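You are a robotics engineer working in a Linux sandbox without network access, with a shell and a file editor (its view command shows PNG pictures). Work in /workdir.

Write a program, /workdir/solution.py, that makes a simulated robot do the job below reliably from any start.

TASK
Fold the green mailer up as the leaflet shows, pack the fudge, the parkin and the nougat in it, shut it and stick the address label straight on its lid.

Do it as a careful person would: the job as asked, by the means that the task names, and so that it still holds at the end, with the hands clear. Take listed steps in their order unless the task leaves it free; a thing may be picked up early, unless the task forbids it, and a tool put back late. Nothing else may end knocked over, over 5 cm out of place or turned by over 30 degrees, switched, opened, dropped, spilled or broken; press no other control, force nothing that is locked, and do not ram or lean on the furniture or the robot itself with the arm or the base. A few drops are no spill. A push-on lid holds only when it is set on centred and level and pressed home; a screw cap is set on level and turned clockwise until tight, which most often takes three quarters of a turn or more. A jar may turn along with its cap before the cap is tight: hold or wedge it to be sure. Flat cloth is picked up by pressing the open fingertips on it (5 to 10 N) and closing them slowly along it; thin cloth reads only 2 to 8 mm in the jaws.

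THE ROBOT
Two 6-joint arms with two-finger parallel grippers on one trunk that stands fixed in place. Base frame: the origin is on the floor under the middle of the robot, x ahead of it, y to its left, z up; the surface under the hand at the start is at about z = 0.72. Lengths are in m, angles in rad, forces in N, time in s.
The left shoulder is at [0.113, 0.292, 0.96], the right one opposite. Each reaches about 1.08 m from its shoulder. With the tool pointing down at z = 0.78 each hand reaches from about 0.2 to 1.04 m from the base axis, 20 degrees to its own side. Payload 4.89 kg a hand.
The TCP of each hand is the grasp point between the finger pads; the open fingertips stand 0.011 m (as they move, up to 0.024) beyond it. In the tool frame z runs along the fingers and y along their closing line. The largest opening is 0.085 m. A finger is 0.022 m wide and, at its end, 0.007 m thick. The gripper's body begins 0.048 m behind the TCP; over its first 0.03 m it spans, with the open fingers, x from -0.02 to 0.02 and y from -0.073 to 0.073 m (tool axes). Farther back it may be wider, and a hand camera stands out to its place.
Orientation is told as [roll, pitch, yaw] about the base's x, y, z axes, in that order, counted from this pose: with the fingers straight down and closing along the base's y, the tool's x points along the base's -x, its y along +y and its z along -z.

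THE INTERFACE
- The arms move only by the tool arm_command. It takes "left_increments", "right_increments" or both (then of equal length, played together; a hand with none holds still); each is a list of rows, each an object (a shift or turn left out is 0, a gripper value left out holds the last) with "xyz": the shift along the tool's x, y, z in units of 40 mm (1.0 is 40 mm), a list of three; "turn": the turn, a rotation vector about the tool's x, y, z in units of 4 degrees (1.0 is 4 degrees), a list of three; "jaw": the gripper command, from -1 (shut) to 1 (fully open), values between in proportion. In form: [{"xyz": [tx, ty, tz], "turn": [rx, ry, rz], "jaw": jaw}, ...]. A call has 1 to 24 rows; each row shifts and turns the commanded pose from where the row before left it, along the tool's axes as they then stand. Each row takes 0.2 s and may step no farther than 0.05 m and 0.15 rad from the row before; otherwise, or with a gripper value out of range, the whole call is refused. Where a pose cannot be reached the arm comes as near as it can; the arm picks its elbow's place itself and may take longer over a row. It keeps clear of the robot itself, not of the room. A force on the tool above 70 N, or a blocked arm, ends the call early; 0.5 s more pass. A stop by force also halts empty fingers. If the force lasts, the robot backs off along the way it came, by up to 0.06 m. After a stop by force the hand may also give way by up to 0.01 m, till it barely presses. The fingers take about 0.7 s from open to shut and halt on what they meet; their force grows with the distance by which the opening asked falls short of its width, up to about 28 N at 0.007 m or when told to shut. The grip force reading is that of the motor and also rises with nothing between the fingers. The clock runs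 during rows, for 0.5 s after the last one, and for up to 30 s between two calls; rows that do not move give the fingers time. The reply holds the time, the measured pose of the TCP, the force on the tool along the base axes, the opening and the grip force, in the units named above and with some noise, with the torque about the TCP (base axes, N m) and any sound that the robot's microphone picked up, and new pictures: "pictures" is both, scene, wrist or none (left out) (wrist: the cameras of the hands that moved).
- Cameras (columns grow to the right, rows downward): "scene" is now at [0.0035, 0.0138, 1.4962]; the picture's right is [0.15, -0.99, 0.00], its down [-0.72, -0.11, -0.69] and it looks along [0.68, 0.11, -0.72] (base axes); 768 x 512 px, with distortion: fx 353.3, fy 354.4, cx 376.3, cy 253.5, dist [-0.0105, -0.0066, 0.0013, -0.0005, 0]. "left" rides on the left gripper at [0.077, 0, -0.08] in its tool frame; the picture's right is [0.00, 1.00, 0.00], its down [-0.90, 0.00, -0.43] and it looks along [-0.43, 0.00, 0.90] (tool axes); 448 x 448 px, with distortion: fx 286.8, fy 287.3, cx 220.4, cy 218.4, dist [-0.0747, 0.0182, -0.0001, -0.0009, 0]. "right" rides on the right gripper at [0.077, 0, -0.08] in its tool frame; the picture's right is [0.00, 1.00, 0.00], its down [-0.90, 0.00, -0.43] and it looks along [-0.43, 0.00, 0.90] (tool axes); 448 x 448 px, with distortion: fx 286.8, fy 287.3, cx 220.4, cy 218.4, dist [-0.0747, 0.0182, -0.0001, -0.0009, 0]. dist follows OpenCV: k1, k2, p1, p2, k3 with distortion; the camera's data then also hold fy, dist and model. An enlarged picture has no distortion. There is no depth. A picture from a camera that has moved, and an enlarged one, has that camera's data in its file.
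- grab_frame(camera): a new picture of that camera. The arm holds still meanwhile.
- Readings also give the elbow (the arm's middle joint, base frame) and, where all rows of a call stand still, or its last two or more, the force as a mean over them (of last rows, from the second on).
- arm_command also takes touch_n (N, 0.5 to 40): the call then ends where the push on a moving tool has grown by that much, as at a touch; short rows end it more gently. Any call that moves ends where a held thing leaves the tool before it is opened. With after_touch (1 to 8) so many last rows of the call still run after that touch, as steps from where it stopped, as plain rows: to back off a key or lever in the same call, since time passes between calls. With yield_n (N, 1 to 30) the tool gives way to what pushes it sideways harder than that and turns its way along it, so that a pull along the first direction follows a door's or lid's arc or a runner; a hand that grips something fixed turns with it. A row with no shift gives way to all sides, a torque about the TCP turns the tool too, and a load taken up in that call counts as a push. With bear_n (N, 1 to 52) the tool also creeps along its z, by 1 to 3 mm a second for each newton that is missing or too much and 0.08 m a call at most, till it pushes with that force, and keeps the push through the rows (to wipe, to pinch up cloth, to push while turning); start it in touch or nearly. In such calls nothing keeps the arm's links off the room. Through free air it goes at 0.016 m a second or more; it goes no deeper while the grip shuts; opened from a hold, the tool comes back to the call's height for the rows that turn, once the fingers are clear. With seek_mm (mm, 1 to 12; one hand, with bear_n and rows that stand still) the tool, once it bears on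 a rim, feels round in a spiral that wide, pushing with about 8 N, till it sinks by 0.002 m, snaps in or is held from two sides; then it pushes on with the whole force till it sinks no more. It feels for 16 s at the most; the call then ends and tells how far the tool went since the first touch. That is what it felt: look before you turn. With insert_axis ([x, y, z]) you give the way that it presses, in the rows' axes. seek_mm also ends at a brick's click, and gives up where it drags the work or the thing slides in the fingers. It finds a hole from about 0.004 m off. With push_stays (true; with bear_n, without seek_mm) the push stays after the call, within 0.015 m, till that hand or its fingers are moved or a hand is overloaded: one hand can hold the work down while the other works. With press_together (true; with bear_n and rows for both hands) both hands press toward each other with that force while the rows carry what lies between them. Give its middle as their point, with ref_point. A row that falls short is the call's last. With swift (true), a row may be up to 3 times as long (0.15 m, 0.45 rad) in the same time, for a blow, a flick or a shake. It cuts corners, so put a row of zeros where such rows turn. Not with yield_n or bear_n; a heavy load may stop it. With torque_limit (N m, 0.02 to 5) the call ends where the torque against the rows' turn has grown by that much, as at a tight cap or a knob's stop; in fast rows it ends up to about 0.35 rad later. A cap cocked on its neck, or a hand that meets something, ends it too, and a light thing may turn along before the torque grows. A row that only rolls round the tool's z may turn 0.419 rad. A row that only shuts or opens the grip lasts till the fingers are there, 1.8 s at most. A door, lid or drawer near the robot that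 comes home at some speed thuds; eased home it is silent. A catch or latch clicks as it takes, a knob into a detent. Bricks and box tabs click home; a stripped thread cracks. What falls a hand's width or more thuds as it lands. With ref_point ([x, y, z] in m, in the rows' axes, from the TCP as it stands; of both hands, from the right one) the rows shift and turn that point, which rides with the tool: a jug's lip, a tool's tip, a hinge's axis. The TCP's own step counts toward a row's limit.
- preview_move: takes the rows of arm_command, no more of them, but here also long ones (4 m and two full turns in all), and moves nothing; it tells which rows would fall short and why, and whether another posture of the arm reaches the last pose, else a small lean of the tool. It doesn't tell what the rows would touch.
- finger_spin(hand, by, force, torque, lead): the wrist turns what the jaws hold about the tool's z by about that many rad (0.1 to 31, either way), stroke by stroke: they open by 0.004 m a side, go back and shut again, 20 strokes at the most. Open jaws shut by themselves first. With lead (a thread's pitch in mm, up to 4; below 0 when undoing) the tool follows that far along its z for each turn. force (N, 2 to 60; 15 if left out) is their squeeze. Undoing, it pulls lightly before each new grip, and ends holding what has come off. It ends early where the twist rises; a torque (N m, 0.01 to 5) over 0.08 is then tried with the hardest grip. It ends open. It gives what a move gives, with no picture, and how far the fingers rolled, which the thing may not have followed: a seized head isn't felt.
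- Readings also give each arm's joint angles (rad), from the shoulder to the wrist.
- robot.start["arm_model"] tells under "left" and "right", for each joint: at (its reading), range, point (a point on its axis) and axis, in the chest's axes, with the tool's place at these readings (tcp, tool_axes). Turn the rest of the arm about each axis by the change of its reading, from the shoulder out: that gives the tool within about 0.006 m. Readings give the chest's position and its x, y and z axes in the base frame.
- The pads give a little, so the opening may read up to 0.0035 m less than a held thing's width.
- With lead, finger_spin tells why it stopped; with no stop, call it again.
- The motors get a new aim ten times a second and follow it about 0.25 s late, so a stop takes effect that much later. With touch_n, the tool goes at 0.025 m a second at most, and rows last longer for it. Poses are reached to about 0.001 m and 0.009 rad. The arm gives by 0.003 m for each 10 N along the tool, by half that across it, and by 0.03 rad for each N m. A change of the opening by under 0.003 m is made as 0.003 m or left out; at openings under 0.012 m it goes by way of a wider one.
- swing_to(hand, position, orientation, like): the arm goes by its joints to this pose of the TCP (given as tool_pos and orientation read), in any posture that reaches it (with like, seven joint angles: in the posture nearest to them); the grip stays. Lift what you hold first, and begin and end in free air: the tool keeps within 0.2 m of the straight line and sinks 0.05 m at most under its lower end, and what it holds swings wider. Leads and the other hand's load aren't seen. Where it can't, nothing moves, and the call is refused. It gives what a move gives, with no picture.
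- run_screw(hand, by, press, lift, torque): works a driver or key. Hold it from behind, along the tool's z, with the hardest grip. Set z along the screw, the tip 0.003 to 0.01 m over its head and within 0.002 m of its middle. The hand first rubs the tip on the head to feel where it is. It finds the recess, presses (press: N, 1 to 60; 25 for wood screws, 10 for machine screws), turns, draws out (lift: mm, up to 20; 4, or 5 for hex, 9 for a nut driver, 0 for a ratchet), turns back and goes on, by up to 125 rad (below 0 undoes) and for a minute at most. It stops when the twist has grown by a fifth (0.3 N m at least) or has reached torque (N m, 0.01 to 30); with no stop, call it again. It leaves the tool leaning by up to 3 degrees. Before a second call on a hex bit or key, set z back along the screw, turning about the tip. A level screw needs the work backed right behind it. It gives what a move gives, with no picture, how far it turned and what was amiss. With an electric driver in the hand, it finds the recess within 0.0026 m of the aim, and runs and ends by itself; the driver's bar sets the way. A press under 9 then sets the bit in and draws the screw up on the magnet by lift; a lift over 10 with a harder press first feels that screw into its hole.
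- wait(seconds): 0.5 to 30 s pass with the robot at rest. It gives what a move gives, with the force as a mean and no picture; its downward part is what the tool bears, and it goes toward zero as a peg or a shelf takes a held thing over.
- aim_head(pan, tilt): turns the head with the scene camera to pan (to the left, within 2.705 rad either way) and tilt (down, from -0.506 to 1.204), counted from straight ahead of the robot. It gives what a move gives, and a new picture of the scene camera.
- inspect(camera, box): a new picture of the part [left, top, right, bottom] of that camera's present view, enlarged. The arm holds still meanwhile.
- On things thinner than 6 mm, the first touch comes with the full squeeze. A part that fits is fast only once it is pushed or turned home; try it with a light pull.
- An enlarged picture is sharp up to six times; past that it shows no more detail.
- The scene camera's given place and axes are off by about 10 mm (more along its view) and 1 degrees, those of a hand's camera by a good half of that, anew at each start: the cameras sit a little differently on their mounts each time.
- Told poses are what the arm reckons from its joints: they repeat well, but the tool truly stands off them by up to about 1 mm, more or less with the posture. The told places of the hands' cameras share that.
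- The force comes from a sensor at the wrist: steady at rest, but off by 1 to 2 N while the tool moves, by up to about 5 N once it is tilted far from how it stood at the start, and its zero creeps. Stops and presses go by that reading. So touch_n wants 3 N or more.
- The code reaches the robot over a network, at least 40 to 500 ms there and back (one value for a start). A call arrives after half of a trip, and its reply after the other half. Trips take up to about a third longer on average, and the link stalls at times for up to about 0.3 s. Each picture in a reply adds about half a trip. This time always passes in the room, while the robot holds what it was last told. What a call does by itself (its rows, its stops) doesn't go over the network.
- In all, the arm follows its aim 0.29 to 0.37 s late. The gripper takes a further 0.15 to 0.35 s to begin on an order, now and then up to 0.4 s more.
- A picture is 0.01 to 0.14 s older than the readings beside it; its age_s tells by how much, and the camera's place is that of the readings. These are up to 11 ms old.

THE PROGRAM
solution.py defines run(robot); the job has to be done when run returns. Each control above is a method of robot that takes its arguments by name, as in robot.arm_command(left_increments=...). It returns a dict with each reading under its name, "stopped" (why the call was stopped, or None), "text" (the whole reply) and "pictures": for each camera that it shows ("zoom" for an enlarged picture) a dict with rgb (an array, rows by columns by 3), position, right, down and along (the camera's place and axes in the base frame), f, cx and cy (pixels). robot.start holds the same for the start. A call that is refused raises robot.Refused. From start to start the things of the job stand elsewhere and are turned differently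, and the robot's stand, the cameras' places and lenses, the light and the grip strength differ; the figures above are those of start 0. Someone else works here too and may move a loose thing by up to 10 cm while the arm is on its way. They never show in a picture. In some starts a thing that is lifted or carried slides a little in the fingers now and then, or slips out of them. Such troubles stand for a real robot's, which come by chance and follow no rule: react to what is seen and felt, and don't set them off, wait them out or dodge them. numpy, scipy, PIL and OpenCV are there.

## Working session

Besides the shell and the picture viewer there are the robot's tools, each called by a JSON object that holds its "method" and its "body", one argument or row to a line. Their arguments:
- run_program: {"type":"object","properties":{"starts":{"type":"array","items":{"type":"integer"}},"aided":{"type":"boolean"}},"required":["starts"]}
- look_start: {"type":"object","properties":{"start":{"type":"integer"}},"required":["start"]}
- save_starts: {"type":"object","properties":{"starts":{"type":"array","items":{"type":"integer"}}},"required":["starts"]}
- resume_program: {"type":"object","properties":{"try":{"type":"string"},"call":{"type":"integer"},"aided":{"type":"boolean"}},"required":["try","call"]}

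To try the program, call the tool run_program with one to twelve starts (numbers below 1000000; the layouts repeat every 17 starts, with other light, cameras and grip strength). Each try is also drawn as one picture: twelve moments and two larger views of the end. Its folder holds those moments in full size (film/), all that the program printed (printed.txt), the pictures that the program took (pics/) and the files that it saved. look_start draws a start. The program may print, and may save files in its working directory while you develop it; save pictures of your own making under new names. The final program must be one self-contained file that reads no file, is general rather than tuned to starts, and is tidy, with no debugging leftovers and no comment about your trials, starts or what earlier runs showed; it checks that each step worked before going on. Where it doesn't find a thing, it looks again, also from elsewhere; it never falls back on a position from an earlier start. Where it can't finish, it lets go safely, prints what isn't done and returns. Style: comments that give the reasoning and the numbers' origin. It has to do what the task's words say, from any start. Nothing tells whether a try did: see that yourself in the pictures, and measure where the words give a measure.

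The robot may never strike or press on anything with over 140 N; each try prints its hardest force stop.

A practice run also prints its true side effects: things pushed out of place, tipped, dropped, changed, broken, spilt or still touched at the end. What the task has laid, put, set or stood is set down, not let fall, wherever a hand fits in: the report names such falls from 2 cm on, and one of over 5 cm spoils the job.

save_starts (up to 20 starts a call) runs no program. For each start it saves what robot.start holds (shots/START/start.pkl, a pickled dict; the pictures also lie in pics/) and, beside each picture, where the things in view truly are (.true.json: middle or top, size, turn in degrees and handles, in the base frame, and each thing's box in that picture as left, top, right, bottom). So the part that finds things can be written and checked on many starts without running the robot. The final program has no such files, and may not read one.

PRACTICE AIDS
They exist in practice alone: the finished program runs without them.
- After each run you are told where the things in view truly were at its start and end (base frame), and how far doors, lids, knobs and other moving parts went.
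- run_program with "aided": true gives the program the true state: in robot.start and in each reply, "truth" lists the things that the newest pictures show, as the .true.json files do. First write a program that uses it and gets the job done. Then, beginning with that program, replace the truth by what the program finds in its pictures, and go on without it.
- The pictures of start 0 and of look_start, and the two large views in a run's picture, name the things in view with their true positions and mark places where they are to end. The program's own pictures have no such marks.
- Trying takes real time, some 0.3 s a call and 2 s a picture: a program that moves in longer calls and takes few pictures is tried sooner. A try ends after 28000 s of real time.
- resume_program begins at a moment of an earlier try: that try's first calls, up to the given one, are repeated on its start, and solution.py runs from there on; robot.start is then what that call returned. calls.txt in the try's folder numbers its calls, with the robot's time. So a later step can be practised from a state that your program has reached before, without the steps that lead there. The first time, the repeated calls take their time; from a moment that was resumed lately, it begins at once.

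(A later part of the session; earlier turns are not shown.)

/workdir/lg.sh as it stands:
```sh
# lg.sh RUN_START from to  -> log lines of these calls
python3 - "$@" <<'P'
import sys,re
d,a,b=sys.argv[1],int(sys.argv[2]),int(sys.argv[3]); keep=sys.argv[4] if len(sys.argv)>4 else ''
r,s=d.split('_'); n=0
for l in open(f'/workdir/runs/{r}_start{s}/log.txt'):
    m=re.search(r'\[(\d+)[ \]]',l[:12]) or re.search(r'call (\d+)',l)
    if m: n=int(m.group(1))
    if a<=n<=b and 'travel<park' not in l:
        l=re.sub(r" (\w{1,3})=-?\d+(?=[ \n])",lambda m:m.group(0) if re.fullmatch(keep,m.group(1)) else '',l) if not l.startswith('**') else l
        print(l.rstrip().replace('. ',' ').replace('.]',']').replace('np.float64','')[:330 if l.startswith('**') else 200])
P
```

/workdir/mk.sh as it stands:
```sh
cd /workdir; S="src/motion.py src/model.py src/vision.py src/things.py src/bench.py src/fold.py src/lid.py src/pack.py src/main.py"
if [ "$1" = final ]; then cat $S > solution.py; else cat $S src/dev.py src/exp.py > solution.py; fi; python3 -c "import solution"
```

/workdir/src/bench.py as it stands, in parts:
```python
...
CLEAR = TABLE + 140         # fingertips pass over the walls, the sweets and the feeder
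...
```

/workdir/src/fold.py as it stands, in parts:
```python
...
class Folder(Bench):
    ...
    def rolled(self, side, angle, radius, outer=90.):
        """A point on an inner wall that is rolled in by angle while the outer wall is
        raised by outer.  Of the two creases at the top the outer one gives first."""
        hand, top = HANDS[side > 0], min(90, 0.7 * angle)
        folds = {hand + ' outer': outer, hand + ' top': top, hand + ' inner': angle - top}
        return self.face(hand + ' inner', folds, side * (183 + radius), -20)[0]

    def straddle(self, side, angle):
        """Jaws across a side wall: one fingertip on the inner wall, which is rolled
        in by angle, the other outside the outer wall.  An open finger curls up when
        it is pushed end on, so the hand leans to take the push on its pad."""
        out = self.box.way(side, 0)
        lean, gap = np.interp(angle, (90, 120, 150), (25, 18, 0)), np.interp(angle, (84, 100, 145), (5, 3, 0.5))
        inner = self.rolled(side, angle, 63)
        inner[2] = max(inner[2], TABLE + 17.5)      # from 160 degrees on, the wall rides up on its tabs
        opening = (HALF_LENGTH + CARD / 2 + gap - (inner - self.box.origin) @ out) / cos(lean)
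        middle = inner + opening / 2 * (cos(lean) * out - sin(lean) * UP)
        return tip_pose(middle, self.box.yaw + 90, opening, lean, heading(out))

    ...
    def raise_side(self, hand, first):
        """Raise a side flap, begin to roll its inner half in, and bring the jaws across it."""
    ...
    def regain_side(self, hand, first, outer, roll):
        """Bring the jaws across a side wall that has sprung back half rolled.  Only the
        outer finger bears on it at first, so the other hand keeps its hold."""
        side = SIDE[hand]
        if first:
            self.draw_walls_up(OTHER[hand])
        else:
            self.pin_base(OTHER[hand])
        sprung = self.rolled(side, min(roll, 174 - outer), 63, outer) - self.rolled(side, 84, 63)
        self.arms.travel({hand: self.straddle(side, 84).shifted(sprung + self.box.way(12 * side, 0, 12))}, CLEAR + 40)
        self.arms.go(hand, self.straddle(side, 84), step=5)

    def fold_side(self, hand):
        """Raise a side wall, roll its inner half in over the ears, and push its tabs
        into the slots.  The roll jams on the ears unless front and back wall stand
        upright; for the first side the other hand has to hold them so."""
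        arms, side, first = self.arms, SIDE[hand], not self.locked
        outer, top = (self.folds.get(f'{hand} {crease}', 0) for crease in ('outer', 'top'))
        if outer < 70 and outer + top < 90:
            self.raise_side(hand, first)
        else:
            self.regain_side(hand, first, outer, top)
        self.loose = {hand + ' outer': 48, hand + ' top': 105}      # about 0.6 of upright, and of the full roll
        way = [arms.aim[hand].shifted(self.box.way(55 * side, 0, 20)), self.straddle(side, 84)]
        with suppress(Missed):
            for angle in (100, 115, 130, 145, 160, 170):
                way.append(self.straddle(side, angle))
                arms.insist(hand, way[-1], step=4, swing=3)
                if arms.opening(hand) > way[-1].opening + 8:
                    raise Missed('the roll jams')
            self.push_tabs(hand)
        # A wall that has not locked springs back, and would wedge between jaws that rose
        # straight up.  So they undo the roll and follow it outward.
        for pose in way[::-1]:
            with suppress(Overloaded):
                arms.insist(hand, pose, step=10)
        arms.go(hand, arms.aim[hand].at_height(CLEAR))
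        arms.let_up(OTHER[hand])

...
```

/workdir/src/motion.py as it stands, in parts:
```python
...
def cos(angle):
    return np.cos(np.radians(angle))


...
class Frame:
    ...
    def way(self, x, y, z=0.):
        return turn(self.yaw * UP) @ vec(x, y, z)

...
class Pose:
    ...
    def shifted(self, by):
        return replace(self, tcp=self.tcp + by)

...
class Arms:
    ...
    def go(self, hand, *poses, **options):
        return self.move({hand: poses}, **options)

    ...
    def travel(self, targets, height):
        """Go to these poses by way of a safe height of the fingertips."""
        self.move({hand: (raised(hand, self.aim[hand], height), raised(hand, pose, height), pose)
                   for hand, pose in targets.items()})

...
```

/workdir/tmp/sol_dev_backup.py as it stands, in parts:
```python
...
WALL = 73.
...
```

```bash
cd /workdir; sh lg.sh 060_19 177 400 'row|rwt|riw|low|lwt|liw|fw|bw' | grep -v 'inspect\|press<\|hold_down\|pry<\|come_down\|onto_mailer\|check:\|held thing\|STOP\|raise_side' | sed 's/<fold_side<work//; s/insist</i</; s/e=\[[^]]*\] //' | cut -c1-260 | head -100
```

```text
** [177] see: (np.float32(0.98), (('[485.1  24.5 720 ] -90.3', 'true-found [-3.1 -0.5  1 ] -0.7 tilt 0'), {'f': 83, 'b': 80, 'l': 0, 'lfe': 86, 'lbe': 86, 'rfe': 86, 'rbe': 89, 'ro': 37, 'rt': 86}, ''))
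[178 466s] travel<draw_walls_up<regain_side |l [-101.7 -2.2 87 ] F=[0.2 0.2 0.6] o=85.1 bw=79 fw=84 box=[ 1 -3 1],-0.7,0
[180 472s] draw_walls_up<regain_side<fold_side |l [-101.5 -1.1 69.5] F=[-1.4 -1.1 11.6] o=52.1 bw=92 fw=92 box=[ 1 -3 1],-0.7,0
[182 477s] travel<regain_side<fold_side |r [175.9 -20.6 100.5] F=[ 0.2 -1.3 0.3] o=82.5 riw=39 row=41 rwt=46 box=[ 1 -2 2],-0.7,0
[183 483s] regain_side |r [ 73.5 -20.2 71.1] F=[ 3.5 -0.5 4.4] o=85.1 fw=92 riw=44 row=81 rwt=40 box=[ 1 -2 1],-0.7,0
[184 485s] insist |r [ 73.5 -20 55.8] F=[ 6.2 -0.2 5.5] o=82.8 fw=92 riw=56 row=79 rwt=42 box=[ 1 -2 1],-0.7,0
[186 488s] insist |r [ 70.5 -19.4 43.4] F=[-9.3 0.1 8.8] o=75.2 fw=92 riw=67 row=69 rwt=44 box=[-9 -2 1],-0.7,0
[187 490s] insist |r [ 74.5 -19.2 37.7] F=[-6.3 -0.6 11.9] o=73.3 fw=92 riw=91 row=69 rwt=25 box=[-9 -2 1],-0.7,0
!! Missed: the roll jams
[188 491s] insist |r [ 74.4 -19.2 37.7] F=[-7 -0.7 12 ] o=73.3 fw=92 riw=91 row=69 rwt=25 box=[-9 -2 1],-0.7,0
[189 493s] insist |r [ 73.7 -19.5 39.6] F=[1.6 0.1 0.6] o=74.9 fw=92 riw=74 row=66 rwt=41 box=[-9 -2 1],-0.7,0
[190 495s] insist |r [ 71.2 -20 51.3] F=[ 2.1 -1.3 -1.9] o=79.0 fw=92 riw=63 row=66 rwt=50 box=[-9 -1 3],-0.7,1
[191 496s] insist |r [ 72.9 -20 68 ] F=[ 1.7 -0.5 -2.1] o=82.5 fw=92 low=3 riw=62 row=66 rwt=51 box=[-9 -1 6],-0.7,3
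[192 498s] insist |r [127.4 -20.4 87.7] F=[-0.3 -0.2 0 ] o=82.5 riw=60 row=66 rwt=52 box=[-9 -1 4],-0.7,1
[193 500s] fold_side<work<side_wall |r [127.3 -19.8 140.1] F=[-0.2 -0.2 -0.3] o=82.5 fw=92 riw=60 row=66 rwt=52 box=[-9 -1 3],-0.7,1
[194 501s] i<let_up<fold_side |l [-101.7 -1.5 86.8] F=[-0.1 -0.1 0.4] o=51.3 riw=51 row=51 rwt=51 box=[-9 -1 1],-0.7,0
** [196] see: (np.float32(0.97), (('[485.7  34  720 ] -90.7', 'true-found [-1.7  0   1 ] -0.3 tilt 0'), {'f': 84, 'b': 79, 'l': 0, 'lfe': 86, 'lbe': 86, 'rfe': 86, 'rbe': 89, 'ro': 49, 'rt': 97}, ''))
[200 515s] jaws<drag<put_back |l [-59.8 -64.4 32.3] F=[0.4 0.3 1.4] o=2.7 bw=78 fw=90 box=[-1 -1 2],-0.3,0
[201 517s] drag<put_back<work |l [-25.6 -70 32 ] F=[-1.4 0.7 0.2] o=2.7 bw=78 fw=90 box=[33 -5 2],0.7,0
[202 519s] jaws<drag<put_back |l [-25.7 -70.1 37.3] F=[-0.4 0.4 0.3] o=60.0 bw=78 fw=84 box=[33 -6 1],0.7,0
** [202] drag:
** [204] see: (np.float32(0.97), (('[481.2   1.6 720 ] -89.8', 'true-found [-2.2 -0.6  1 ] -0.2 tilt 0'), {'f': 84, 'b': 77, 'l': 0, 'lfe': 86, 'lbe': 86, 'rfe': 86, 'rbe': 89, 'ro': 49, 'rt': 97}, ''))
[205 528s] travel<draw_walls_up<regain_side |l [-102.3 -2 86.5] F=[0 0.1 0.4] o=84.7 bw=78 fw=84 box=[ 1 -2 1],-0.2,0
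[207 548s] draw_walls_up<regain_side<fold_side |l [-101.7 -1.7 69.5] F=[-0.7 -4.3 13.4] o=52.8 bw=91 fw=92 box=[ 1 -2 1],-0.2,0
[209 552s] travel<regain_side<fold_side |r [145.4 -20.2 94.5] F=[ 0.1 -0.7 0.1] o=82.5 riw=51 row=50 rwt=51 box=[ 1 -2 2],-0.2,0
[210 556s] regain_side |r [ 72.1 -19.4 68.6] F=[ 2.1 -0.3 0.9] o=82.8 fw=92 riw=50 row=84 rwt=51 box=[ 1 -1 1],-0.2,0
[211 558s] insist |r [ 70.6 -19.6 51.9] F=[-0.1 0 0.9] o=79.0 fw=92 riw=54 row=86 rwt=50 box=[ 1 -1 1],-0.2,0
[212 560s] insist |r [ 72.2 -19.7 38.8] F=[-0.2 0.2 0.6] o=71.8 fw=91 riw=64 row=86 rwt=54 box=[ 1 -1 1],-0.2,0
[213 561s] insist |r [ 76.3 -19.7 28.9] F=[-0.1 -0.9 0.5] o=60.0 fw=91 riw=70 row=87 rwt=62 box=[-1 -1 1],-0.2,0
[214 563s] insist |r [ 81.5 -19.4 22.8] F=[ 0.4 -0.1 0.7] o=44.1 fw=91 riw=81 row=88 rwt=67 box=[-2 -1 1],-0.2,0
[215 565s] insist |r [ 88.5 -19.4 17.8] F=[-1 -0.1 0.2] o=31.2 fw=91 riw=88 row=89 rwt=73 box=[-1 -1 1],-0.2,0
[216 566s] insist |r [ 93.6 -19.5 17 ] F=[-2.1 -0.3 -0.5] o=19.4 fw=91 riw=97 row=89 rwt=74 box=[-2 -1 2],-0.2,0
[217 568s] i<push_tabs<fold_side |r [ 97.7 -19.6 18.3] F=[-3.9 0.4 -0.3] o=9.1 fw=91 riw=111 row=90 rwt=69 box=[-2 -1 2],-1.2,0
[218 570s] i<push_tabs<fold_side |r [ 97.8 -19.2 17.7] F=[ 1.1 -7.5 33.6] o=9.1 fw=91 riw=110 row=90 rwt=70 box=[-2 -1 1],-1.2,0
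[219 571s] i<push_tabs<fold_side |r [ 98 -18.7 15.1] F=[ 1.2 -6.6 36.6] o=9.1 fw=91 riw=108 row=90 rwt=72 box=[-2 -1 1],-1.2,0
[220 573s] i<push_tabs<fold_side |r [ 97.8 -18.5 12.6] F=[ 1.2 -5.1 37.6] o=9.1 fw=91 riw=104 row=90 rwt=76 box=[-2 -1 1],-0.2,0
[221 574s] i<push_tabs<fold_side |r [ 97.7 -17.9 9.3] F=[ 0.6 -5.7 37.7] o=9.1 fw=91 riw=101 row=90 rwt=79 box=[-2 -1 1],-0.2,0
   [222]> heard: click, click
[222 576s] i<push_tabs<fold_side |r [ 98 -17.2 9.5] F=[ 0.8 -1.3 0.6] o=9.1 fw=91 riw=100 row=90 rwt=80 box=[-2 -0 2],-0.2,0
[223 577s] i<push_tabs<fold_side |r [ 96.7 -17.9 9.9] F=[ 0.4 -0 0.4] o=20.1 fw=91 riw=99 row=90 rwt=80 box=[-2 -0 2],-0.2,0
[224 578s] insist |r [ 94 -19.3 17.2] F=[ 0.4 -0.9 -0.5] o=20.1 fw=91 riw=99 row=90 rwt=80 box=[-2 -0 2],-0.2,0
[225 580s] insist |r [ 89.1 -19.6 18 ] F=[ 0.5 -1.4 -0.7] o=31.2 fw=91 riw=99 row=90 rwt=80 box=[-2 -0 2],-0.2,0
[226 582s] insist |r [ 81.7 -18.9 23.1] F=[ 0.5 -0.7 -0.2] o=46.0 fw=91 riw=99 row=90 rwt=80 box=[-2 -0 2],-0.2,0
[227 584s] insist |r [ 75.8 -19.9 29.2] F=[-0.1 -0.6 -0.1] o=60.0 fw=91 riw=99 row=90 rwt=80 box=[-2 -0 2],-0.2,0
[228 586s] insist |r [ 72.2 -19.4 38.8] F=[ 0.5 -0.6 -0.4] o=71.8 fw=91 riw=99 row=90 rwt=80 box=[-2 -0 2],-0.2,0
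[229 588s] insist |r [ 70.5 -19.3 52.3] F=[ 0.4 -0.6 -0.6] o=79.0 fw=91 riw=99 row=90 rwt=80 box=[-2 -0 2],-0.2,0
[230 589s] insist |r [ 72.2 -19.5 68 ] F=[ 0.2 -0.1 -0.4] o=82.1 fw=91 riw=99 row=90 rwt=80 box=[-2 -0 2],-0.2,0
[231 591s] insist |r [126.5 -19.8 88.4] F=[-0.1 -0.3 0.1] o=82.1 riw=99 row=90 rwt=80 box=[-2 -0 2],-0.2,0
[232 593s] fold_side<work<side_wall |r [126.6 -19.6 139.8] F=[ 0.2 -0.4 -0.1] o=82.1 riw=99 row=90 rwt=80 box=[-2 -0 2],-0.2,0
[234 595s] i<let_up<fold_side |l [-101.8 -1.4 89.4] F=[ 0.6 0.2 -0.1] o=51.3 riw=99 row=90 rwt=80 box=[-3 1 1],-1.2,0
** [236] see: (np.float32(0.94), (('[484.2   4.5 720 ] -90.9', 'true-found [-2.2  0.5  1 ] -0.1 tilt 0'), {'f': 90, 'b': 90, 'l': 0, 'lfe': 86, 'lbe': 86, 'rfe': 90, 'rbe': 90, 'ro': 90, 'rt': 82, 'ri': 98}, ''))
===== 7 the left side (call 237, 601s)
** [251] pry: 11.383113482435038
[257 651s] insist |l [-70.9 -19.8 51.7] F=[ 0.3 -0.4 1.7] o=79.4 liw=10 low=90 lwt=87 riw=99 row=90 rwt=80 box=[-2 -2 1],-0.3,0
[258 653s] insist |l [-72.4 -19.8 38.8] F=[ 1.1 -1.4 2.5] o=71.8 liw=13 low=90 lwt=99 riw=99 row=90 rwt=80 box=[-2 -2 1],-0.3,0
[260 656s] insist |l [-76.6 -19.9 29.1] F=[-0.2 0.3 2.4] o=60.4 liw=28 low=90 lwt=99 riw=99 row=90 rwt=80 box=[-2 -2 1],-0.3,0
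[261 658s] insist |l [-82.6 -20 22.9] F=[-1.7 -0.4 2.4] o=47.1 liw=43 low=90 lwt=99 riw=99 row=90 rwt=80 box=[-2 -2 1],-0.3,0
[262 660s] insist |l [-90.1 -20.1 18.5] F=[-4.9 -0.9 3.7] o=32.3 liw=58 low=90 lwt=99 riw=99 row=90 rwt=80 box=[-2 -2 1],-0.3,0
[263 661s] insist |l [-93.8 -20.2 18.4] F=[ 0.1 -2.6 4.5] o=25.8 liw=69 low=89 lwt=94 riw=99 row=90 rwt=80 box=[-2 -2 1],-0.3,0
## overload
!! Missed: test
[264 662s] insist |l [-93.8 -20.1 18.4] F=[-0.4 -2.5 4 ] o=25.8 liw=70 low=89 lwt=94 riw=99 row=90 rwt=80 box=[-2 -2 1],-0.3,0
[265 664s] insist |l [-90.1 -19.7 18.3] F=[-6.1 0.8 2.6] o=31.9 liw=64 low=90 lwt=94 riw=99 row=90 rwt=80 box=[-2 -2 1],-0.3,0
[266 666s] insist |l [-82.5 -20 22.2] F=[-4.1 0.3 -2.3] o=46.7 liw=54 low=90 lwt=89 riw=99 row=90 rwt=80 box=[-2 -2 1],-0.3,0
[267 668s] insist |l [-77.2 -19.8 29.4] F=[-2 0.2 1.9] o=60.4 liw=49 low=88 lwt=80 riw=99 row=90 rwt=80 box=[-2 -2 1],-0.3,0
[268 670s] insist |l [-72.7 -19.8 38 ] F=[-3.2 0.2 -0.5] o=69.2 liw=44 low=90 lwt=72 riw=99 row=90 rwt=80 box=[-2 -2 1],-0.3,0
[269 671s] insist |l [-72.5 -20.6 49.9] F=[-4.3 -0.4 -0.8] o=81.3 liw=42 low=83 lwt=65 riw=99 row=90 rwt=80 box=[-2 -2 2],-0.3,0
[270 673s] insist |l [-73 -20.2 65.7] F=[-3.8 1 -7.4] o=81.7 liw=42 low=78 lwt=63 riw=99 row=90 rwt=80 box=[-1 -2 8],-0.3,4
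[271 675s] insist |l [-127.1 -20.5 87.2] F=[ 0.3 -1 0 ] o=82.5 fw=90 liw=35 low=46 lwt=57 riw=99 row=90 rwt=80 box=[ 4 -2 1],-0.3,0
[272 677s] fold_side<work<side_wall |l [-127.3 -19.9 138.9] F=[ 0.3 -0.7 -0.9] o=82.5 bw=90 fw=90 liw=35 lwt=57 riw=99 row=90 rwt=80 box=[ 4 -2 1],-0.3,0
[273 678s] i<let_up<fold_side |r [44 -2.4 24 ] F=[-0.1 -0.3 -0.5] o=0.0 bw=90 fw=90 liw=35 lwt=57 riw=99 row=90 rwt=80 box=[ 4 -2 1],-0.3,0
** [275] see: (np.float32(0.96), (('[485.7  -1.3 720 ] -90.3', 'true-found [-2.7  0.3  1 ] -0.7 tilt 0'), {'f': 90, 'b': 90, 'l': 0, 'lfe': 86, 'lbe': 86, 'rfe': 90, 'rbe': 90, 'ro': 90, 'rt': 82, 'ri': 98, 'lo': 44, 'lt': 90}, ''))
[283 700s] travel<regain_side<fold_side |l [-160.2 -20.7 99.2] F=[ 0.2 -0.8 0.1] o=82.5 bw=90 fw=90 liw=35 low=46 lwt=57 riw=99 row=90 rwt=80 box=[-0 -2 1],-0.9,0
[284 705s] regain_side |l [-74.5 -19.9 86.6] F=[-4.3 -8 44.1] o=87.0 bw=90 liw=38 low=85 lwt=38 riw=99 row=90 rwt=80 box=[-0 -2 1],0.1,0
[286 708s] insist |l [-72.3 -19.6 56.6] F=[-2.6 -2.4 3.2] o=81.7 liw=52 low=82 lwt=51 riw=99 row=90 rwt=80 box=[-0 -2 1],-0.9,0
[287 710s] insist |l [-74.4 -19.1 43 ] F=[-5.9 -2.8 3.7] o=74.1 liw=60 low=81 lwt=58 riw=99 row=90 rwt=80 box=[-0 -2 1],0.1,0
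[288 712s] insist |l [-76.7 -19.7 31.6] F=[-0.8 0.2 2.1] o=60.4 liw=58 low=87 lwt=72 riw=99 row=90 rwt=80 box=[-0 -2 1],0.1,0
[289 714s] insist |l [-81.7 -19.7 25 ] F=[-2.2 0.8 3.4] o=45.6 liw=61 low=90 lwt=83 riw=99 row=90 rwt=80 box=[-0 -2 1],0.1,0
[290 715s] insist |l [-89.3 -19.6 20.1] F=[-0.4 -0.4 2.7] o=31.2 liw=67 low=90 lwt=91 riw=99 row=90 rwt=80 box=[-0 -2 1],0.1,0
[291 717s] insist |l [-93.3 -19.9 19.9] F=[ 3.9 0 -0.2] o=23.6 liw=77 low=89 lwt=89 riw=99 row=90 rwt=80 box=[-0 -2 1],0.1,0
[292 718s] i<push_tabs<fold_side |l [-100.2 -20 21.1] F=[-3.7 0.5 2.9] o=9.5 liw=110 low=90 lwt=70 riw=99 row=90 rwt=80 box=[-0 -2 1],0.1,0
   [293]> heard: click, click
[293 721s] i<push_tabs<fold_side |l [-100.2 -19.1 16.2] F=[-5.3 -4.5 26 ] o=9.5 liw=100 low=90 lwt=81 riw=99 row=90 rwt=80 box=[-0 -2 1],0.1,0
[294 722s] i<push_tabs<fold_side |l [-100.3 -18.4 12.7] F=[-6 -3 25.7] o=9.5 liw=100 low=90 lwt=81 riw=99 row=90 rwt=80 box=[-0 -2 1],0.1,0
[295 724s] i<push_tabs<fold_side |l [-100.4 -18.3 12.4] F=[-2.4 1.3 -5.8] o=9.5 liw=100 low=90 lwt=81 riw=99 row=90 rwt=80 box=[-0 -2 1],0.1,0
[296 726s] i<push_tabs<fold_side |l [-100.4 -18.7 13 ] F=[ 0.2 -0.2 0.3] o=20.5 liw=99 low=90 lwt=81 riw=99 row=90 rwt=80 box=[-0 -2 1],0.1,0
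[297 727s] insist |l [-94.7 -20.3 18.6] F=[-2.7 0.6 -0.8] o=20.9 liw=99 low=90 lwt=81 riw=99 row=90 rwt=80 box=[-0 -2 1],0.1,0
[298 728s] insist |l [-89 -19.8 20.1] F=[-2 0.9 0.6] o=31.9 liw=99 low=90 lwt=81 riw=99 row=90 rwt=80 box=[-0 -2 1],0.1,0
[299 730s] insist |l [-81.9 -20 25.1] F=[-1.7 -0.3 -0.9] o=46.0 liw=99 low=90 lwt=81 riw=99 row=90 rwt=80 box=[-0 -2 1],0.1,0
[300 732s] insist |l [-76.3 -19.8 30.8] F=[ 0.3 -0.6 0.1] o=60.0 liw=99 low=90 lwt=81 riw=99 row=90 rwt=80 box=[-0 -2 1],0.1,0
[301 734s] insist |l [-72.1 -20 40.2] F=[ 0.6 -0.8 -0.7] o=71.8 liw=99 low=90 lwt=81 riw=99 row=90 rwt=80 box=[-0 -2 1],0.1,0
[302 736s] insist |l [-70.5 -19.9 54.1] F=[ 0.7 -0.9 -0.4] o=79.0 liw=99 low=90 lwt=81 riw=99 row=90 rwt=80 box=[-0 -2 1],0.1,0
[303 738s] insist |l [-71.8 -19.5 70.6] F=[-0.2 -0.9 -0.8] o=82.1 liw=99 low=90 lwt=81 riw=99 row=90 rwt=80 box=[-0 -2 1],0.1,0
[304 740s] insist |l [-126.5 -20.5 90.4] F=[ 0.8 -1.2 -0.6] o=82.1 bw=90 liw=99 low=90 lwt=81 riw=99 row=90 rwt=80 box=[-0 -2 1],0.1,0
[305 741s] fold_side<work<side_wall |l [-126.4 -20.3 142.3] F=[ 0.3 -1.3 -0.1] o=82.1 bw=90 fw=90 low=90 lwt=81 riw=99 row=90 rwt=80 box=[-0 -2 1],0.1,0
[306 742s] i<let_up<fold_side |r [45 -2.4 23.7] F=[-0.2 -0.6 -0.3] o=0.0 bw=90 fw=90 low=90 lwt=81 riw=99 row=90 rwt=80 box=[-0 -2 1],0.1,0
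** [308] see: (np.float32(0.91), (('[486.6  -1  720 ] -90.2', 'true-found [-2.6 -0   1 ] 0.2 tilt 0'), {'f': 90, 'b': 90, 'l': 0, 'lfe': 90, 'lbe': 90, 'rfe': 90, 'rbe': 90, 'ro': 90, 'rt': 82, 'ri': 98, 'lo': 90, 'lt': 82, 'li': 98}, ''))
===== DONE 309 748.2
```

```bash
cd /workdir; python3 - <<'E'
def sub(path,old,new,n=1):
    s=open(path).read(); assert s.count(old)==n,(path,old,s.count(old)); open(path,'w').write(s.replace(old,new))
f='src/fold.py'
sub(f,'''        """Bring the jaws across a side wall that has sprung back half rolled.  Only the
        outer finger bears on it at first, so the other hand keeps its hold."""
''','''        """Bring the jaws across a side wall that has sprung back half rolled: the inner
        finger presses the roll down until the outer one is below its top, and that one
        then sets it upright.  This pushes the mailer, so the other hand keeps its hold."""
''')
sub(f,'''        sprung = self.rolled(side, min(roll, 174 - outer), 63, outer) - self.rolled(side, 84, 63)
        self.arms.travel({hand: self.straddle(side, 84).shifted(sprung + self.box.way(12 * side, 0, 12))}, CLEAR + 40)
        self.arms.go(hand, self.straddle(side, 84), step=5)
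''','''        upright = self.straddle(side, 84)
        sprung = self.rolled(side, min(roll, 174 - outer), 63, outer) - self.rolled(side, 84, 63)
        self.arms.travel({hand: upright.shifted(sprung + self.box.way(12 * side, 0, 12))}, CLEAR + 40)
        self.arms.go(hand, upright.shifted(self.box.way(side * (WALL * cos(outer) + 8), 0, -17 * cos(outer))), upright, step=5)
''')
E
sh mk.sh
```

```text
(no output)
```

{"method": "resume_program", "body": {
  "try": "055_start19",
  "call": 132,
  "aided": true
}}

```text
start 19: the program ran to its end; ended at 591 s after 110 calls; force stops 0; side effects: none; picture: runs/061_start19/film.png
truly, at the start (base frame, m): green mailer middle [0.684, 0.034, 0.721], turned 61.0 degrees; fudge middle [0.587, 0.421, 0.728], turned -67.0 degrees; green mailer inside top [0.68, 0.036, 0.723], turned 61.0 degrees; parkin middle [0.748, 0.395, 0.728], turned 92.0 degrees; nougat middle [0.901, 0.27, 0.728], turned 143.0 degrees; address label middle [0.837, -0.301, 0.795], turned -115.0 degrees; green mailer left wall top middle [0.598, -0.124, 0.721], turned to 0.0 degrees (shut 90.0, open 0.0); green mailer left inner wall middle [0.579, -0.159, 0.721], turned to 0.0 degrees (shut 90.0, open 0.0); green mailer left outer wall middle [0.617, -0.089, 0.721], turned to 0.0 degrees (shut 90.0, open 0.0); green mailer left back ear middle [0.535, -0.032, 0.721], turned to 0.0 degrees (shut 90.0, open 0.0); green mailer left front ear middle [0.709, -0.127, 0.721], turned to -0.0 degrees (shut 90.0, open 0.0); green mailer left lid wing middle [0.451, 0.025, 0.721], turned to 0.0 degrees (shut 90.0, open 0.0); green mailer back wall middle [0.596, 0.082, 0.721], turned to -0.0 degrees (shut 90.0, open 0.0);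 green mailer right lid wing middle [0.566, 0.234, 0.721], turned to 0.0 degrees (shut 90.0, open 0.0); green mailer front wall middle [0.772, -0.014, 0.721], turned to 0.0 degrees (shut 90.0, open 0.0); green mailer lid middle [0.509, 0.129, 0.721], turned to -0.0 degrees (shut 90.0, open 0.0)
truly, at the end (base frame, m): green mailer middle [0.485, 0.025, 0.721], turned -91.0 degrees; fudge middle [0.587, 0.421, 0.728], turned -67.0 degrees; green mailer inside top [0.489, 0.025, 0.723], turned -91.0 degrees; parkin middle [0.748, 0.395, 0.728], turned 92.0 degrees; nougat middle [0.901, 0.27, 0.728], turned 143.0 degrees; address label middle [0.837, -0.301, 0.795], turned -115.0 degrees; green mailer left inner wall middle [0.489, 0.244, 0.723], turned to -0.0 degrees (shut 90.0, open 0.0)
truly, parts that move: green mailer left wall top turns from 90 (shut) to 0 (open) degrees: 0 at the start, 0 to 0.7 on the way, 0.6 at the end; green mailer left inner wall turns from 90 (shut) to 0 (open) degrees: 0 at the start, 0 to 0 on the way, -0 at the end; green mailer left outer wall turns from 90 (shut) to 0 (open) degrees: 0 at the start, 0 to 2.3 on the way, 0.3 at the end; green mailer left back ear turns from 90 (shut) to 0 (open) degrees: 0 at the start, 0 to 89.6 on the way, 85.4 at the end; green mailer left front ear turns from 90 (shut) to 0 (open) degrees: -0 at the start, -0 to 88.8 on the way, 85.5 at the end; green mailer left lid wing turns from 90 (shut) to 0 (open) degrees: 0 at the start, -1.5 to 0 on the way, -1.4 at the end; green mailer back wall turns from 90 (shut) to 0 (open) degrees: -0 at the start, -0 to 91.7 on the way, 90.7 at the end; green mailer right lid wing turns from 90 (shut) to 0 (open) degrees: 0 at the start, -1.2 to 0.4 on the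 way, -1.2 at the end
FAILED Failed('a side wall does not lock')
```

```bash
cd /workdir; sh lg.sh 061_19 177 400 'row|rwt|riw|low|lwt|liw' | grep -A3 'regain_side \|!!\|##\|=====\|click' | grep -v '^--' | sed 's/<fold_side<work//; s/insist</i</; s/e=\[[^]]*\] //' | cut -c1-160 | head -50
```

```text
[178 453s] travel<draw_walls_up<regain_side |l [-101.9 -0.6 86.6] F=[0.3 0.5 1.2] o=84.7 box=[ 1 -3 1],-0.5,0
[179 456s] feel<draw_walls_up<regain_side STOP |l [-101.7 -0.4 74.9] F=[-0.2 -0.5 3 ] o=85.1 box=[ 1 -3 2],-0.5,0
[180 461s] draw_walls_up<regain_side<fold_side |l [-101.8 0.1 69.4] F=[ 0.9 -0.6 10.5] o=52.4 box=[ 1 -3 2],-0.5,0
[181 462s] hold_down<draw_walls_up<regain_side |l [-101.7 0.1 69.3] F=[-1.8 -0.6 12.3] o=52.4 box=[ 1 -3 1],-0.5,0
[182 466s] travel<regain_side<fold_side |r [176 -19.9 101.8] F=[-0.2 -0.7 0.7] o=82.8 riw=38 row=41 rwt=46 box=[ 1 -3 1],-0.5,0
[183 472s] regain_side |r [ 81.5 -20.5 67.3] F=[ 0.9 -0.2 0.2] o=83.2 riw=43 row=73 rwt=51 box=[ 1 -3 1],-0.5,0
[184 473s] regain_side |r [ 73 -20.3 69.9] F=[ 3.5 -0.5 0.1] o=84.7 riw=43 row=82 rwt=46 box=[ 1 -3 2],-0.5,0
!! Missed: the roll jams
[189 480s] insist |r [ 77.4 -18.5 33.7] F=[-11.2 1.5 10.5] o=68.4 riw=113 row=82 rwt=9 box=[-1 -2 1],-0.5,0
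[190 482s] insist |r [ 75.6 -18.7 35.3] F=[-3 3.2 8.7] o=66.9 riw=110 row=82 rwt=12 box=[-0 -2 1],-0.5,0
[191 484s] insist |r [ 73.8 -20.7 38.9] F=[ 4.7 -0.7 -0.6] o=73.0 riw=81 row=79 rwt=38 box=[-0 -2 2],-0.5,0
[199 501s] travel<draw_walls_up<regain_side |l [-101.9 -0.6 86.7] F=[0.1 0.1 0.6] o=84.7 box=[ 1 -2 1],-0.4,0
[200 503s] feel<draw_walls_up<regain_side STOP |l [-101.7 -0.5 75.6] F=[ 0 -0.1 1.7] o=85.1 box=[ 1 -2 1],-0.4,0
[201 508s] draw_walls_up<regain_side<fold_side |l [-101.8 0.6 69.3] F=[-1.8 -1.9 10.5] o=52.4 box=[ 1 -2 1],-0.4,0
[202 509s] hold_down<draw_walls_up<regain_side |l [-101.8 0.5 69.3] F=[ 0.5 -1.4 11.2] o=52.4 box=[ 1 -2 2],-0.4,0
[203 512s] travel<regain_side<fold_side |r [147.7 -20.8 94.1] F=[-0.4 0.1 -0.1] o=82.8 riw=64 row=50 rwt=37 box=[ 1 -2 2],-0.4,0
[204 518s] regain_side |r [ 74.4 -20.5 68.2] F=[ 2.4 -1.2 -0.1] o=83.2 riw=64 row=81 rwt=36 box=[ 1 -2 2],-0.4,0
[205 519s] insist |r [ 72.6 -20.1 52 ] F=[-0.1 0.3 1.1] o=79.4 riw=68 row=82 rwt=38 box=[ 1 -2 1],-0.4,0
!! Missed: the roll jams
[210 527s] insist |r [ 78.8 -19 32.4] F=[-12 -0.5 9.2] o=68.4 riw=115 row=83 rwt=9 box=[-0 -1 1],-0.4,0
[211 529s] insist |r [ 76.2 -19.4 33.4] F=[-3.5 1.5 6.6] o=65.7 riw=112 row=83 rwt=12 box=[ 1 -1 1],-0.4,0
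[212 530s] insist |r [ 74 -20.4 38 ] F=[ 3.7 0 -0.1] o=72.6 riw=84 row=80 rwt=36 box=[-0 -1 2],-0.4,0
[221 548s] travel<draw_walls_up<regain_side |l [-101.5 -1.1 86.1] F=[-0.7 0.3 0.7] o=85.1 box=[ 0 -2 1],-0.3,0
[222 550s] feel<draw_walls_up<regain_side STOP |l [-101.5 -0.6 74.6] F=[-0.3 -0 1.5] o=85.1 box=[ 0 -2 1],-0.3,0
[223 555s] draw_walls_up<regain_side<fold_side |l [-101.2 -0.4 69.6] F=[-0.2 -1.9 11.5] o=52.4 box=[ 0 -1 1],-0.3,0
[224 556s] hold_down<draw_walls_up<regain_side |l [-101.3 -0.4 69.6] F=[ 1.5 -1.9 12.8] o=52.4 box=[ 0 -1 2],-0.3,0
[225 560s] travel<regain_side<fold_side |r [146.5 -20.2 93.6] F=[ 0.3 -1.1 -0.2] o=82.1 riw=67 row=50 rwt=35 box=[ 0 -1 2],-0.3,0
[226 565s] regain_side |r [ 72.9 -20.2 68.3] F=[ 1.9 -0.2 0.1] o=82.5 riw=67 row=83 rwt=36 box=[ 0 -1 2],-0.3,0
[227 567s] insist |r [ 72 -20.7 52.5] F=[2.3 0 1.3] o=80.2 riw=70 row=82 rwt=36 box=[ 0 -1 1],-0.3,0
!! Missed: the roll jams
[232 574s] insist |r [ 78.4 -18.8 31.3] F=[-11.1 1 9.9] o=65.4 riw=120 row=85 rwt=6 box=[ 0 -0 1],-0.3,0
[233 576s] insist |r [ 76.8 -19.1 30.9] F=[-3.1 1.4 2 ] o=63.8 riw=112 row=84 rwt=15 box=[ 1 -0 1],-0.3,0
[234 578s] insist |r [ 74.1 -20.2 38.2] F=[ 3.9 -1 0.4] o=73.0 riw=89 row=82 rwt=34 box=[ 1 -0 2],-0.3,0
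===== FAILED === {k} {name} (call {g.n}, {g.reading["t"]:.0f}s)'); step()
                                                                  ~~~~^^
  File "solution.py", line 1865, in side_wall
    self.work(partial(self.fold_side, hand), lambda: hand in self.locked, 'a side wall does not lock')
```

```bash
cd /workdir; python3 - <<'E'
def sub(path,old,new,n=1):
    s=open(path).read(); assert s.count(old)==n,(path,old,s.count(old)); open(path,'w').write(s.replace(old,new))
f='src/fold.py'
sub(f,"def straddle(self, side, angle):","def straddle(self, side, angle, creased=False):")
sub(f,'''        it is pushed end on, so the hand leans to take the push on its pad."""
''','''        it is pushed end on, so the hand leans to take the push on its pad.  A wall that
        is creased already pushes less, but has to be held upright at its top."""
''')
sub(f,'''        lean, gap = np.interp(angle, (90, 120, 150), (25, 18, 0)), np.interp(angle, (84, 100, 145), (5, 3, 0.5))
''','''        lean = 0 if creased else np.interp(angle, (90, 120, 150), (25, 18, 0))
        gap = 0.5 if creased else np.interp(angle, (84, 100, 145), (5, 3, 0.5))
''')
sub(f,'''        if outer < 70 and outer + top < 90:
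            self.raise_side(hand, first)
        else:
            self.regain_side(hand, first, outer, top)
''','''        creased = outer > 70 or outer + top > 90
        if creased:
            self.regain_side(hand, first, outer, top)
        else:
            self.raise_side(hand, first)
''')
sub(f,"way.append(self.straddle(side, angle))","way.append(self.straddle(side, angle, creased))")
E
sh mk.sh
```

```text
(no output)
```

{"method": "resume_program", "body": {
  "try": "055_start19",
  "call": 132,
  "aided": true
}}

```text
start 19: the program ran to its end; ended at 709 s after 176 calls; force stops 0; side effects: none; picture: runs/062_start19/film.png
truly, at the start (base frame, m): green mailer middle [0.684, 0.034, 0.721], turned 61.0 degrees; fudge middle [0.587, 0.421, 0.728], turned -67.0 degrees; green mailer inside top [0.68, 0.036, 0.723], turned 61.0 degrees; parkin middle [0.748, 0.395, 0.728], turned 92.0 degrees; nougat middle [0.901, 0.27, 0.728], turned 143.0 degrees; address label middle [0.837, -0.301, 0.795], turned -115.0 degrees; green mailer left wall top middle [0.598, -0.124, 0.721], turned to 0.0 degrees (shut 90.0, open 0.0); green mailer left inner wall middle [0.579, -0.159, 0.721], turned to 0.0 degrees (shut 90.0, open 0.0); green mailer left outer wall middle [0.617, -0.089, 0.721], turned to 0.0 degrees (shut 90.0, open 0.0); green mailer left back ear middle [0.535, -0.032, 0.721], turned to 0.0 degrees (shut 90.0, open 0.0); green mailer left front ear middle [0.709, -0.127, 0.721], turned to -0.0 degrees (shut 90.0, open 0.0); green mailer left lid wing middle [0.451, 0.025, 0.721], turned to 0.0 degrees (shut 90.0, open 0.0); green mailer back wall middle [0.596, 0.082, 0.721], turned to -0.0 degrees (shut 90.0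, open 0.0); green mailer right lid wing middle [0.566, 0.234, 0.721], turned to 0.0 degrees (shut 90.0, open 0.0); green mailer front wall middle [0.772, -0.014, 0.721], turned to 0.0 degrees (shut 90.0, open 0.0); green mailer lid middle [0.509, 0.129, 0.721], turned to -0.0 degrees (shut 90.0, open 0.0)
truly, at the end (base frame, m): green mailer middle [0.484, 0.029, 0.721], turned -91.0 degrees; fudge middle [0.587, 0.421, 0.728], turned -67.0 degrees; green mailer inside top [0.488, 0.028, 0.723], turned -91.0 degrees; parkin middle [0.748, 0.395, 0.728], turned 92.0 degrees; nougat middle [0.901, 0.27, 0.728], turned 143.0 degrees; address label middle [0.837, -0.301, 0.795], turned -115.0 degrees; green mailer left inner wall middle [0.488, 0.248, 0.722], turned to -0.0 degrees (shut 90.0, open 0.0)
truly, parts that move: green mailer left wall top turns from 90 (shut) to 0 (open) degrees: 0 at the start, 0 to 0.7 on the way, 0.6 at the end; green mailer left inner wall turns from 90 (shut) to 0 (open) degrees: 0 at the start, 0 to 0 on the way, -0 at the end; green mailer left outer wall turns from 90 (shut) to 0 (open) degrees: 0 at the start, 0 to 4.5 on the way, 0.3 at the end; green mailer left back ear turns from 90 (shut) to 0 (open) degrees: 0 at the start, 0 to 96.6 on the way, 85.4 at the end; green mailer left front ear turns from 90 (shut) to 0 (open) degrees: -0 at the start, -0 to 88.5 on the way, 85.5 at the end; green mailer left lid wing turns from 90 (shut) to 0 (open) degrees: 0 at the start, -1.2 to 0 on the way, -1.2 at the end; green mailer back wall turns from 90 (shut) to 0 (open) degrees: -0 at the start, -0 to 92 on the way, 91.9 at the end; green mailer right lid wing turns from 90 (shut) to 0 (open) degrees: 0 at the start, -1.4 to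 0.4 on the way, -1.4 at the end
FAILED Failed('a side wall does not lock')
```

```bash
cd /workdir; sh lg.sh 062_19 177 400 'row|rwt|riw|low|lwt|liw' | grep -v 'held thing' | awk '/\] regain_side /{n=8} n>0||/!!|##|=====|click/{print; n--}' | sed 's/<fold_side<work//; s/insist</i</; s/e=\[[^]]*\] //; s/ riw=9[789] row=90 rwt=8.//' | cut -c1-130 | head -50
```

```text
!! Missed: the roll jams
!! Missed: the roll jams
===== FAILED === {k} {name} (call {g.n}, {g.reading["t"]:.0f}s)'); step()
```

```bash
cd /workdir; sh lg.sh 062_19 182 240 'row|rwt|riw|rfe|rbe' | grep -v 'held thing\|STOP\|draw_walls\|let_up' | sed 's/<fold_side<work//; s/insist</i</; s/e=\[[^]]*\] //' | cut -c1-135 | head -42
```

```text
[182 461s] travel<regain_side<fold_side |r [174.6 -19.3 100.6] F=[-0.2 -0.2 0 ] o=82.1 rfe=88 riw=38 row=42 rwt=47 box=[ 0 -3 2],-0.7,0
[183 466s] regain_side |r [ 83.1 -19.4 66.9] F=[ 1.3 0.4 -0.3] o=82.5 rbe=89 rfe=89 riw=42 row=71 rwt=51 box=[ 0 -3 2],-0.7,0
[184 468s] regain_side |r [ 74.8 -19.2 69.4] F=[ 3.5 -1.2 0 ] o=85.1 rbe=89 rfe=89 riw=42 row=79 rwt=43 box=[ 0 -3 2],-0.7,0
[185 471s] insist |r [ 71.3 -19 69 ] F=[ 2 1.1 -2.7] o=76.0 rbe=89 rfe=89 riw=82 row=81 rwt=24 box=[ 0 -2 10],-0.7,4
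[186 472s] insist |r [ 73.7 -18.5 53.4] F=[ 3.3 -0.2 2 ] o=74.1 rbe=89 rfe=89 riw=101 row=85 rwt=6 box=[ 0 -2 2],-0.7,0
!! Missed: the roll jams
[187 474s] insist |r [ 73.5 -18.6 53.2] F=[2.7 0 1.3] o=74.1 rbe=89 rfe=89 riw=101 row=85 rwt=6 box=[-1 -2 2],-0.7,0
[188 475s] insist |r [ 70.5 -19.4 68.6] F=[ 0.4 1.6 -3.5] o=75.2 rbe=89 rfe=89 riw=91 row=83 rwt=13 box=[ 1 -2 9],-0.7,4
[189 477s] insist |r [ 75.1 -19.1 70.3] F=[ 2.6 -1.1 1 ] o=85.1 rbe=89 rfe=89 riw=53 row=78 rwt=21 box=[ 1 -2 4],-0.7,1
[191 480s] insist |r [127.4 -20.3 87.1] F=[-1 -0.3 -0.6] o=80.2 rbe=89 rfe=88 riw=54 row=50 rwt=25 box=[ 1 -2 5],-0.7,2
[192 481s] fold_side<work<side_wall |r [127.5 -20.3 139.4] F=[-0.4 -0.8 0.2] o=80.2 rfe=88 riw=54 row=50 rwt=25 box=[ 1 -2 5],-0.7,2
** [196] see: (np.float32(0.97), (('[484.5  22.4 720 ] -90.5', 'true-found [-2.5 -0.4  1 ] -0.5 tilt 0'), {'f': 83, 'b': 80, 'l': 0, 'l
[201 507s] travel<regain_side<fold_side |r [168.7 -20.1 105.5] F=[ 0.3 -0.1 0.5] o=82.8 rfe=88 riw=54 row=49 rwt=25 box=[ 0 -2 1],-0.5,
[202 513s] regain_side |r [ 81.1 -20 67.2] F=[ 1.3 -0.1 -0.3] o=83.2 rbe=89 rfe=89 riw=56 row=74 rwt=34 box=[ 0 -2 2],-0.5,0
[203 515s] regain_side |r [ 73 -19.6 69.3] F=[ 5.2 -1.8 0 ] o=85.1 rbe=89 rfe=89 riw=56 row=82 rwt=28 box=[ 0 -2 2],-0.5,0
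[204 519s] insist |r [ 69.4 -19.5 68 ] F=[ 0.6 0.7 -2.9] o=74.5 rbe=89 rfe=89 riw=96 row=79 rwt=13 box=[-5 -2 10],-0.5,5
[205 521s] insist |r [ 71.6 -19.2 53.4] F=[ 3.4 -0.4 1.7] o=73.7 rbe=89 rfe=89 riw=103 row=82 rwt=8 box=[-5 -2 2],-0.5,1
[206 524s] insist |r [ 75.2 -19.6 40.7] F=[-0.6 -0.3 4.3] o=70.7 rbe=89 rfe=89 riw=119 row=82 box=[-5 -2 1],-0.5,0
!! Missed: the roll jams
[207 525s] insist |r [ 75.2 -19.6 40.6] F=[-0.9 -0.3 4.2] o=70.7 rbe=89 rfe=89 riw=119 row=82 box=[-5 -2 1],-0.5,0
[208 527s] insist |r [ 71.7 -19.6 51.2] F=[ 1.4 0.3 -1.6] o=70.3 rbe=89 rfe=89 riw=113 row=81 rwt=5 box=[-6 -2 6],-0.5,3
[209 529s] insist |r [ 69.3 -19.5 68.9] F=[ 1 0.2 -0.6] o=74.5 rbe=89 rfe=89 riw=96 row=81 rwt=15 box=[-5 -2 7],-0.5,3
[210 530s] insist |r [ 72.1 -19.5 70 ] F=[ 1.2 -1 0.2] o=83.6 rbe=89 rfe=89 riw=68 row=73 rwt=18 box=[-6 -2 6],-0.5,2
[211 533s] insist |r [126.7 -20.1 88.9] F=[-0.4 -0.9 -0.1] o=83.2 rbe=89 rfe=88 riw=65 row=46 rwt=18 box=[-6 -2 6],-0.5,2
[212 534s] fold_side<work<side_wall |r [126.9 -19.9 140.6] F=[-0.2 -0.5 -0.5] o=83.2 rfe=88 riw=65 row=46 rwt=18 box=[-6 -2 6],-0.5,2
** [216] see: (np.float32(0.96), (('[485.8  27.4 720 ] -90.7', 'true-found [-2.8 -0.4  1 ] -0.3 tilt 0'), {'f': 83, 'b': 79, 'l': 0, 'l
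[221 566s] travel<regain_side<fold_side |r [171.6 -20.1 100.1] F=[-0.2 -0.3 0.5] o=82.5 rfe=88 riw=65 row=46 rwt=18 box=[ 0 -3 1],-0.3,
[222 571s] regain_side |r [ 82.7 -20.7 66.5] F=[ 1.3 -0.3 -0.7] o=82.8 rbe=89 rfe=89 riw=68 row=72 rwt=28 box=[ 0 -3 1],-0.3,0
[223 573s] regain_side |r [ 73 -19.6 68.3] F=[3.6 0.5 0.5] o=83.2 rbe=89 rfe=89 riw=68 row=82 rwt=26 box=[ 0 -3 2],-0.3,0
[225 577s] insist |r [ 70.2 -20.2 68.5] F=[1.1 0.5 0.3] o=74.1 rbe=89 rfe=89 riw=92 row=84 rwt=20 box=[-1 -3 7],-0.3,3
[226 579s] insist |r [ 72.3 -20.4 53.2] F=[ 4 -2 4.7] o=70.7 rbe=90 rfe=90 riw=110 row=87 rwt=4 box=[-1 -3 1],-0.3,0
[227 581s] insist |r [ 77.4 -20 36.2] F=[ 2.6 -0.7 1.1] o=61.6 rbe=90 rfe=90 riw=121 row=87 rwt=9 box=[-1 -3 2],-0.3,0
[229 584s] insist |r [ 82.4 -20.1 24.2] F=[ 0.9 -2.3 1.9] o=45.6 rbe=90 rfe=90 riw=110 row=89 rwt=36 box=[-1 -3 1],-0.3,0
[230 586s] insist |r [ 89.3 -19.8 17.4] F=[-1 -0.8 0.1] o=31.2 rbe=90 rfe=90 riw=113 row=90 rwt=47 box=[-1 -3 1],-0.3,0
[231 588s] insist |r [ 94.3 -20.2 17.8] F=[-1.1 -0.7 -0.6] o=20.5 rbe=90 rfe=90 riw=118 row=90 rwt=51 box=[-1 -3 2],-0.3,0
[232 589s] i<push_tabs<fold_side |r [ 99.1 -19.9 17.8] F=[-3.2 1 0.1] o=9.1 rbe=90 rfe=90 riw=122 row=90 rwt=57 box=[-1 -2 2],-0.3,0
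[233 592s] i<push_tabs<fold_side |r [ 99.1 -19.5 17.2] F=[ 4.6 -7.4 32.9] o=9.1 rbe=90 rfe=90 riw=120 row=90 rwt=60 box=[-1 -2 1],-0.3,
[234 593s] i<push_tabs<fold_side |r [ 99.3 -19.3 15 ] F=[ 4.9 -8.2 37.6] o=9.1 rbe=90 rfe=90 riw=119 row=90 rwt=61 box=[-1 -2 1],-0.3,0
[235 594s] i<push_tabs<fold_side |r [ 99.2 -19 12.8] F=[ 5.2 -5.9 38.3] o=9.1 rbe=90 rfe=90 riw=118 row=90 rwt=62 box=[-1 -2 1],-0.3,0
[236 596s] i<push_tabs<fold_side |r [ 99 -18.4 9.6] F=[ 5.1 -6.6 37.5] o=9.1 rbe=90 rfe=90 riw=117 row=90 rwt=63 box=[-1 -2 1],-0.3,0
[237 597s] i<push_tabs<fold_side |r [ 99.1 -18.3 9.7] F=[-0.2 -0.5 -0.1] o=9.1 rbe=90 rfe=90 riw=117 row=90 rwt=63 box=[-1 -2 2],-0.3,0
[238 599s] i<push_tabs<fold_side |r [ 98.9 -18.4 10.2] F=[-0.9 -0.6 0 ] o=20.5 rbe=90 rfe=90 riw=113 row=90 rwt=62 box=[-1 -2 1],-0.3,0
```

```bash
cd /workdir; python3 - <<'E'
def sub(path,old,new,n=1):
    s=open(path).read(); assert s.count(old)==n,(path,old,s.count(old)); open(path,'w').write(s.replace(old,new))
f='src/fold.py'
sub(f,'''A wall that
        is creased already pushes less, but has to be held upright at its top."""
''','''A wall that
        is creased already sags outward, and is taken shorter so that its edge can't slip by."""
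''')
sub(f,'''        lean = 0 if creased else np.interp(angle, (90, 120, 150), (25, 18, 0))
        gap = 0.5 if creased else np.interp(angle, (84, 100, 145), (5, 3, 0.5))
        inner = self.rolled(side, angle, 63)
''','''        if creased:
            lean, gap, radius = np.interp(angle, (84, 115), (25, 0)), 0.5, np.interp(angle, (130, 160), (48, 63))
        else:
            lean, gap, radius = np.interp(angle, (90, 120, 150), (25, 18, 0)), np.interp(angle, (84, 100, 145), (5, 3, 0.5)), 63
        inner = self.rolled(side, angle, radius)
''')
sub(f,'''        upright = self.straddle(side, 84)
        sprung = self.rolled(side, min(roll, 174 - outer), 63, outer) - self.rolled(side, 84, 63)
''','''        upright = self.straddle(side, 84, creased=True)
        sprung = self.rolled(side, min(roll, 174 - outer), 48, outer) - self.rolled(side, 84, 48)
''')
sub(f,"        way = [arms.aim[hand].shifted(self.box.way(55 * side, 0, 20)), self.straddle(side, 84)]\n","        way = [self.straddle(side, 84).shifted(self.box.way(55 * side, 0, 20)), self.straddle(side, 84, creased)]\n")
E
sh mk.sh
```

```text
(no output)
```

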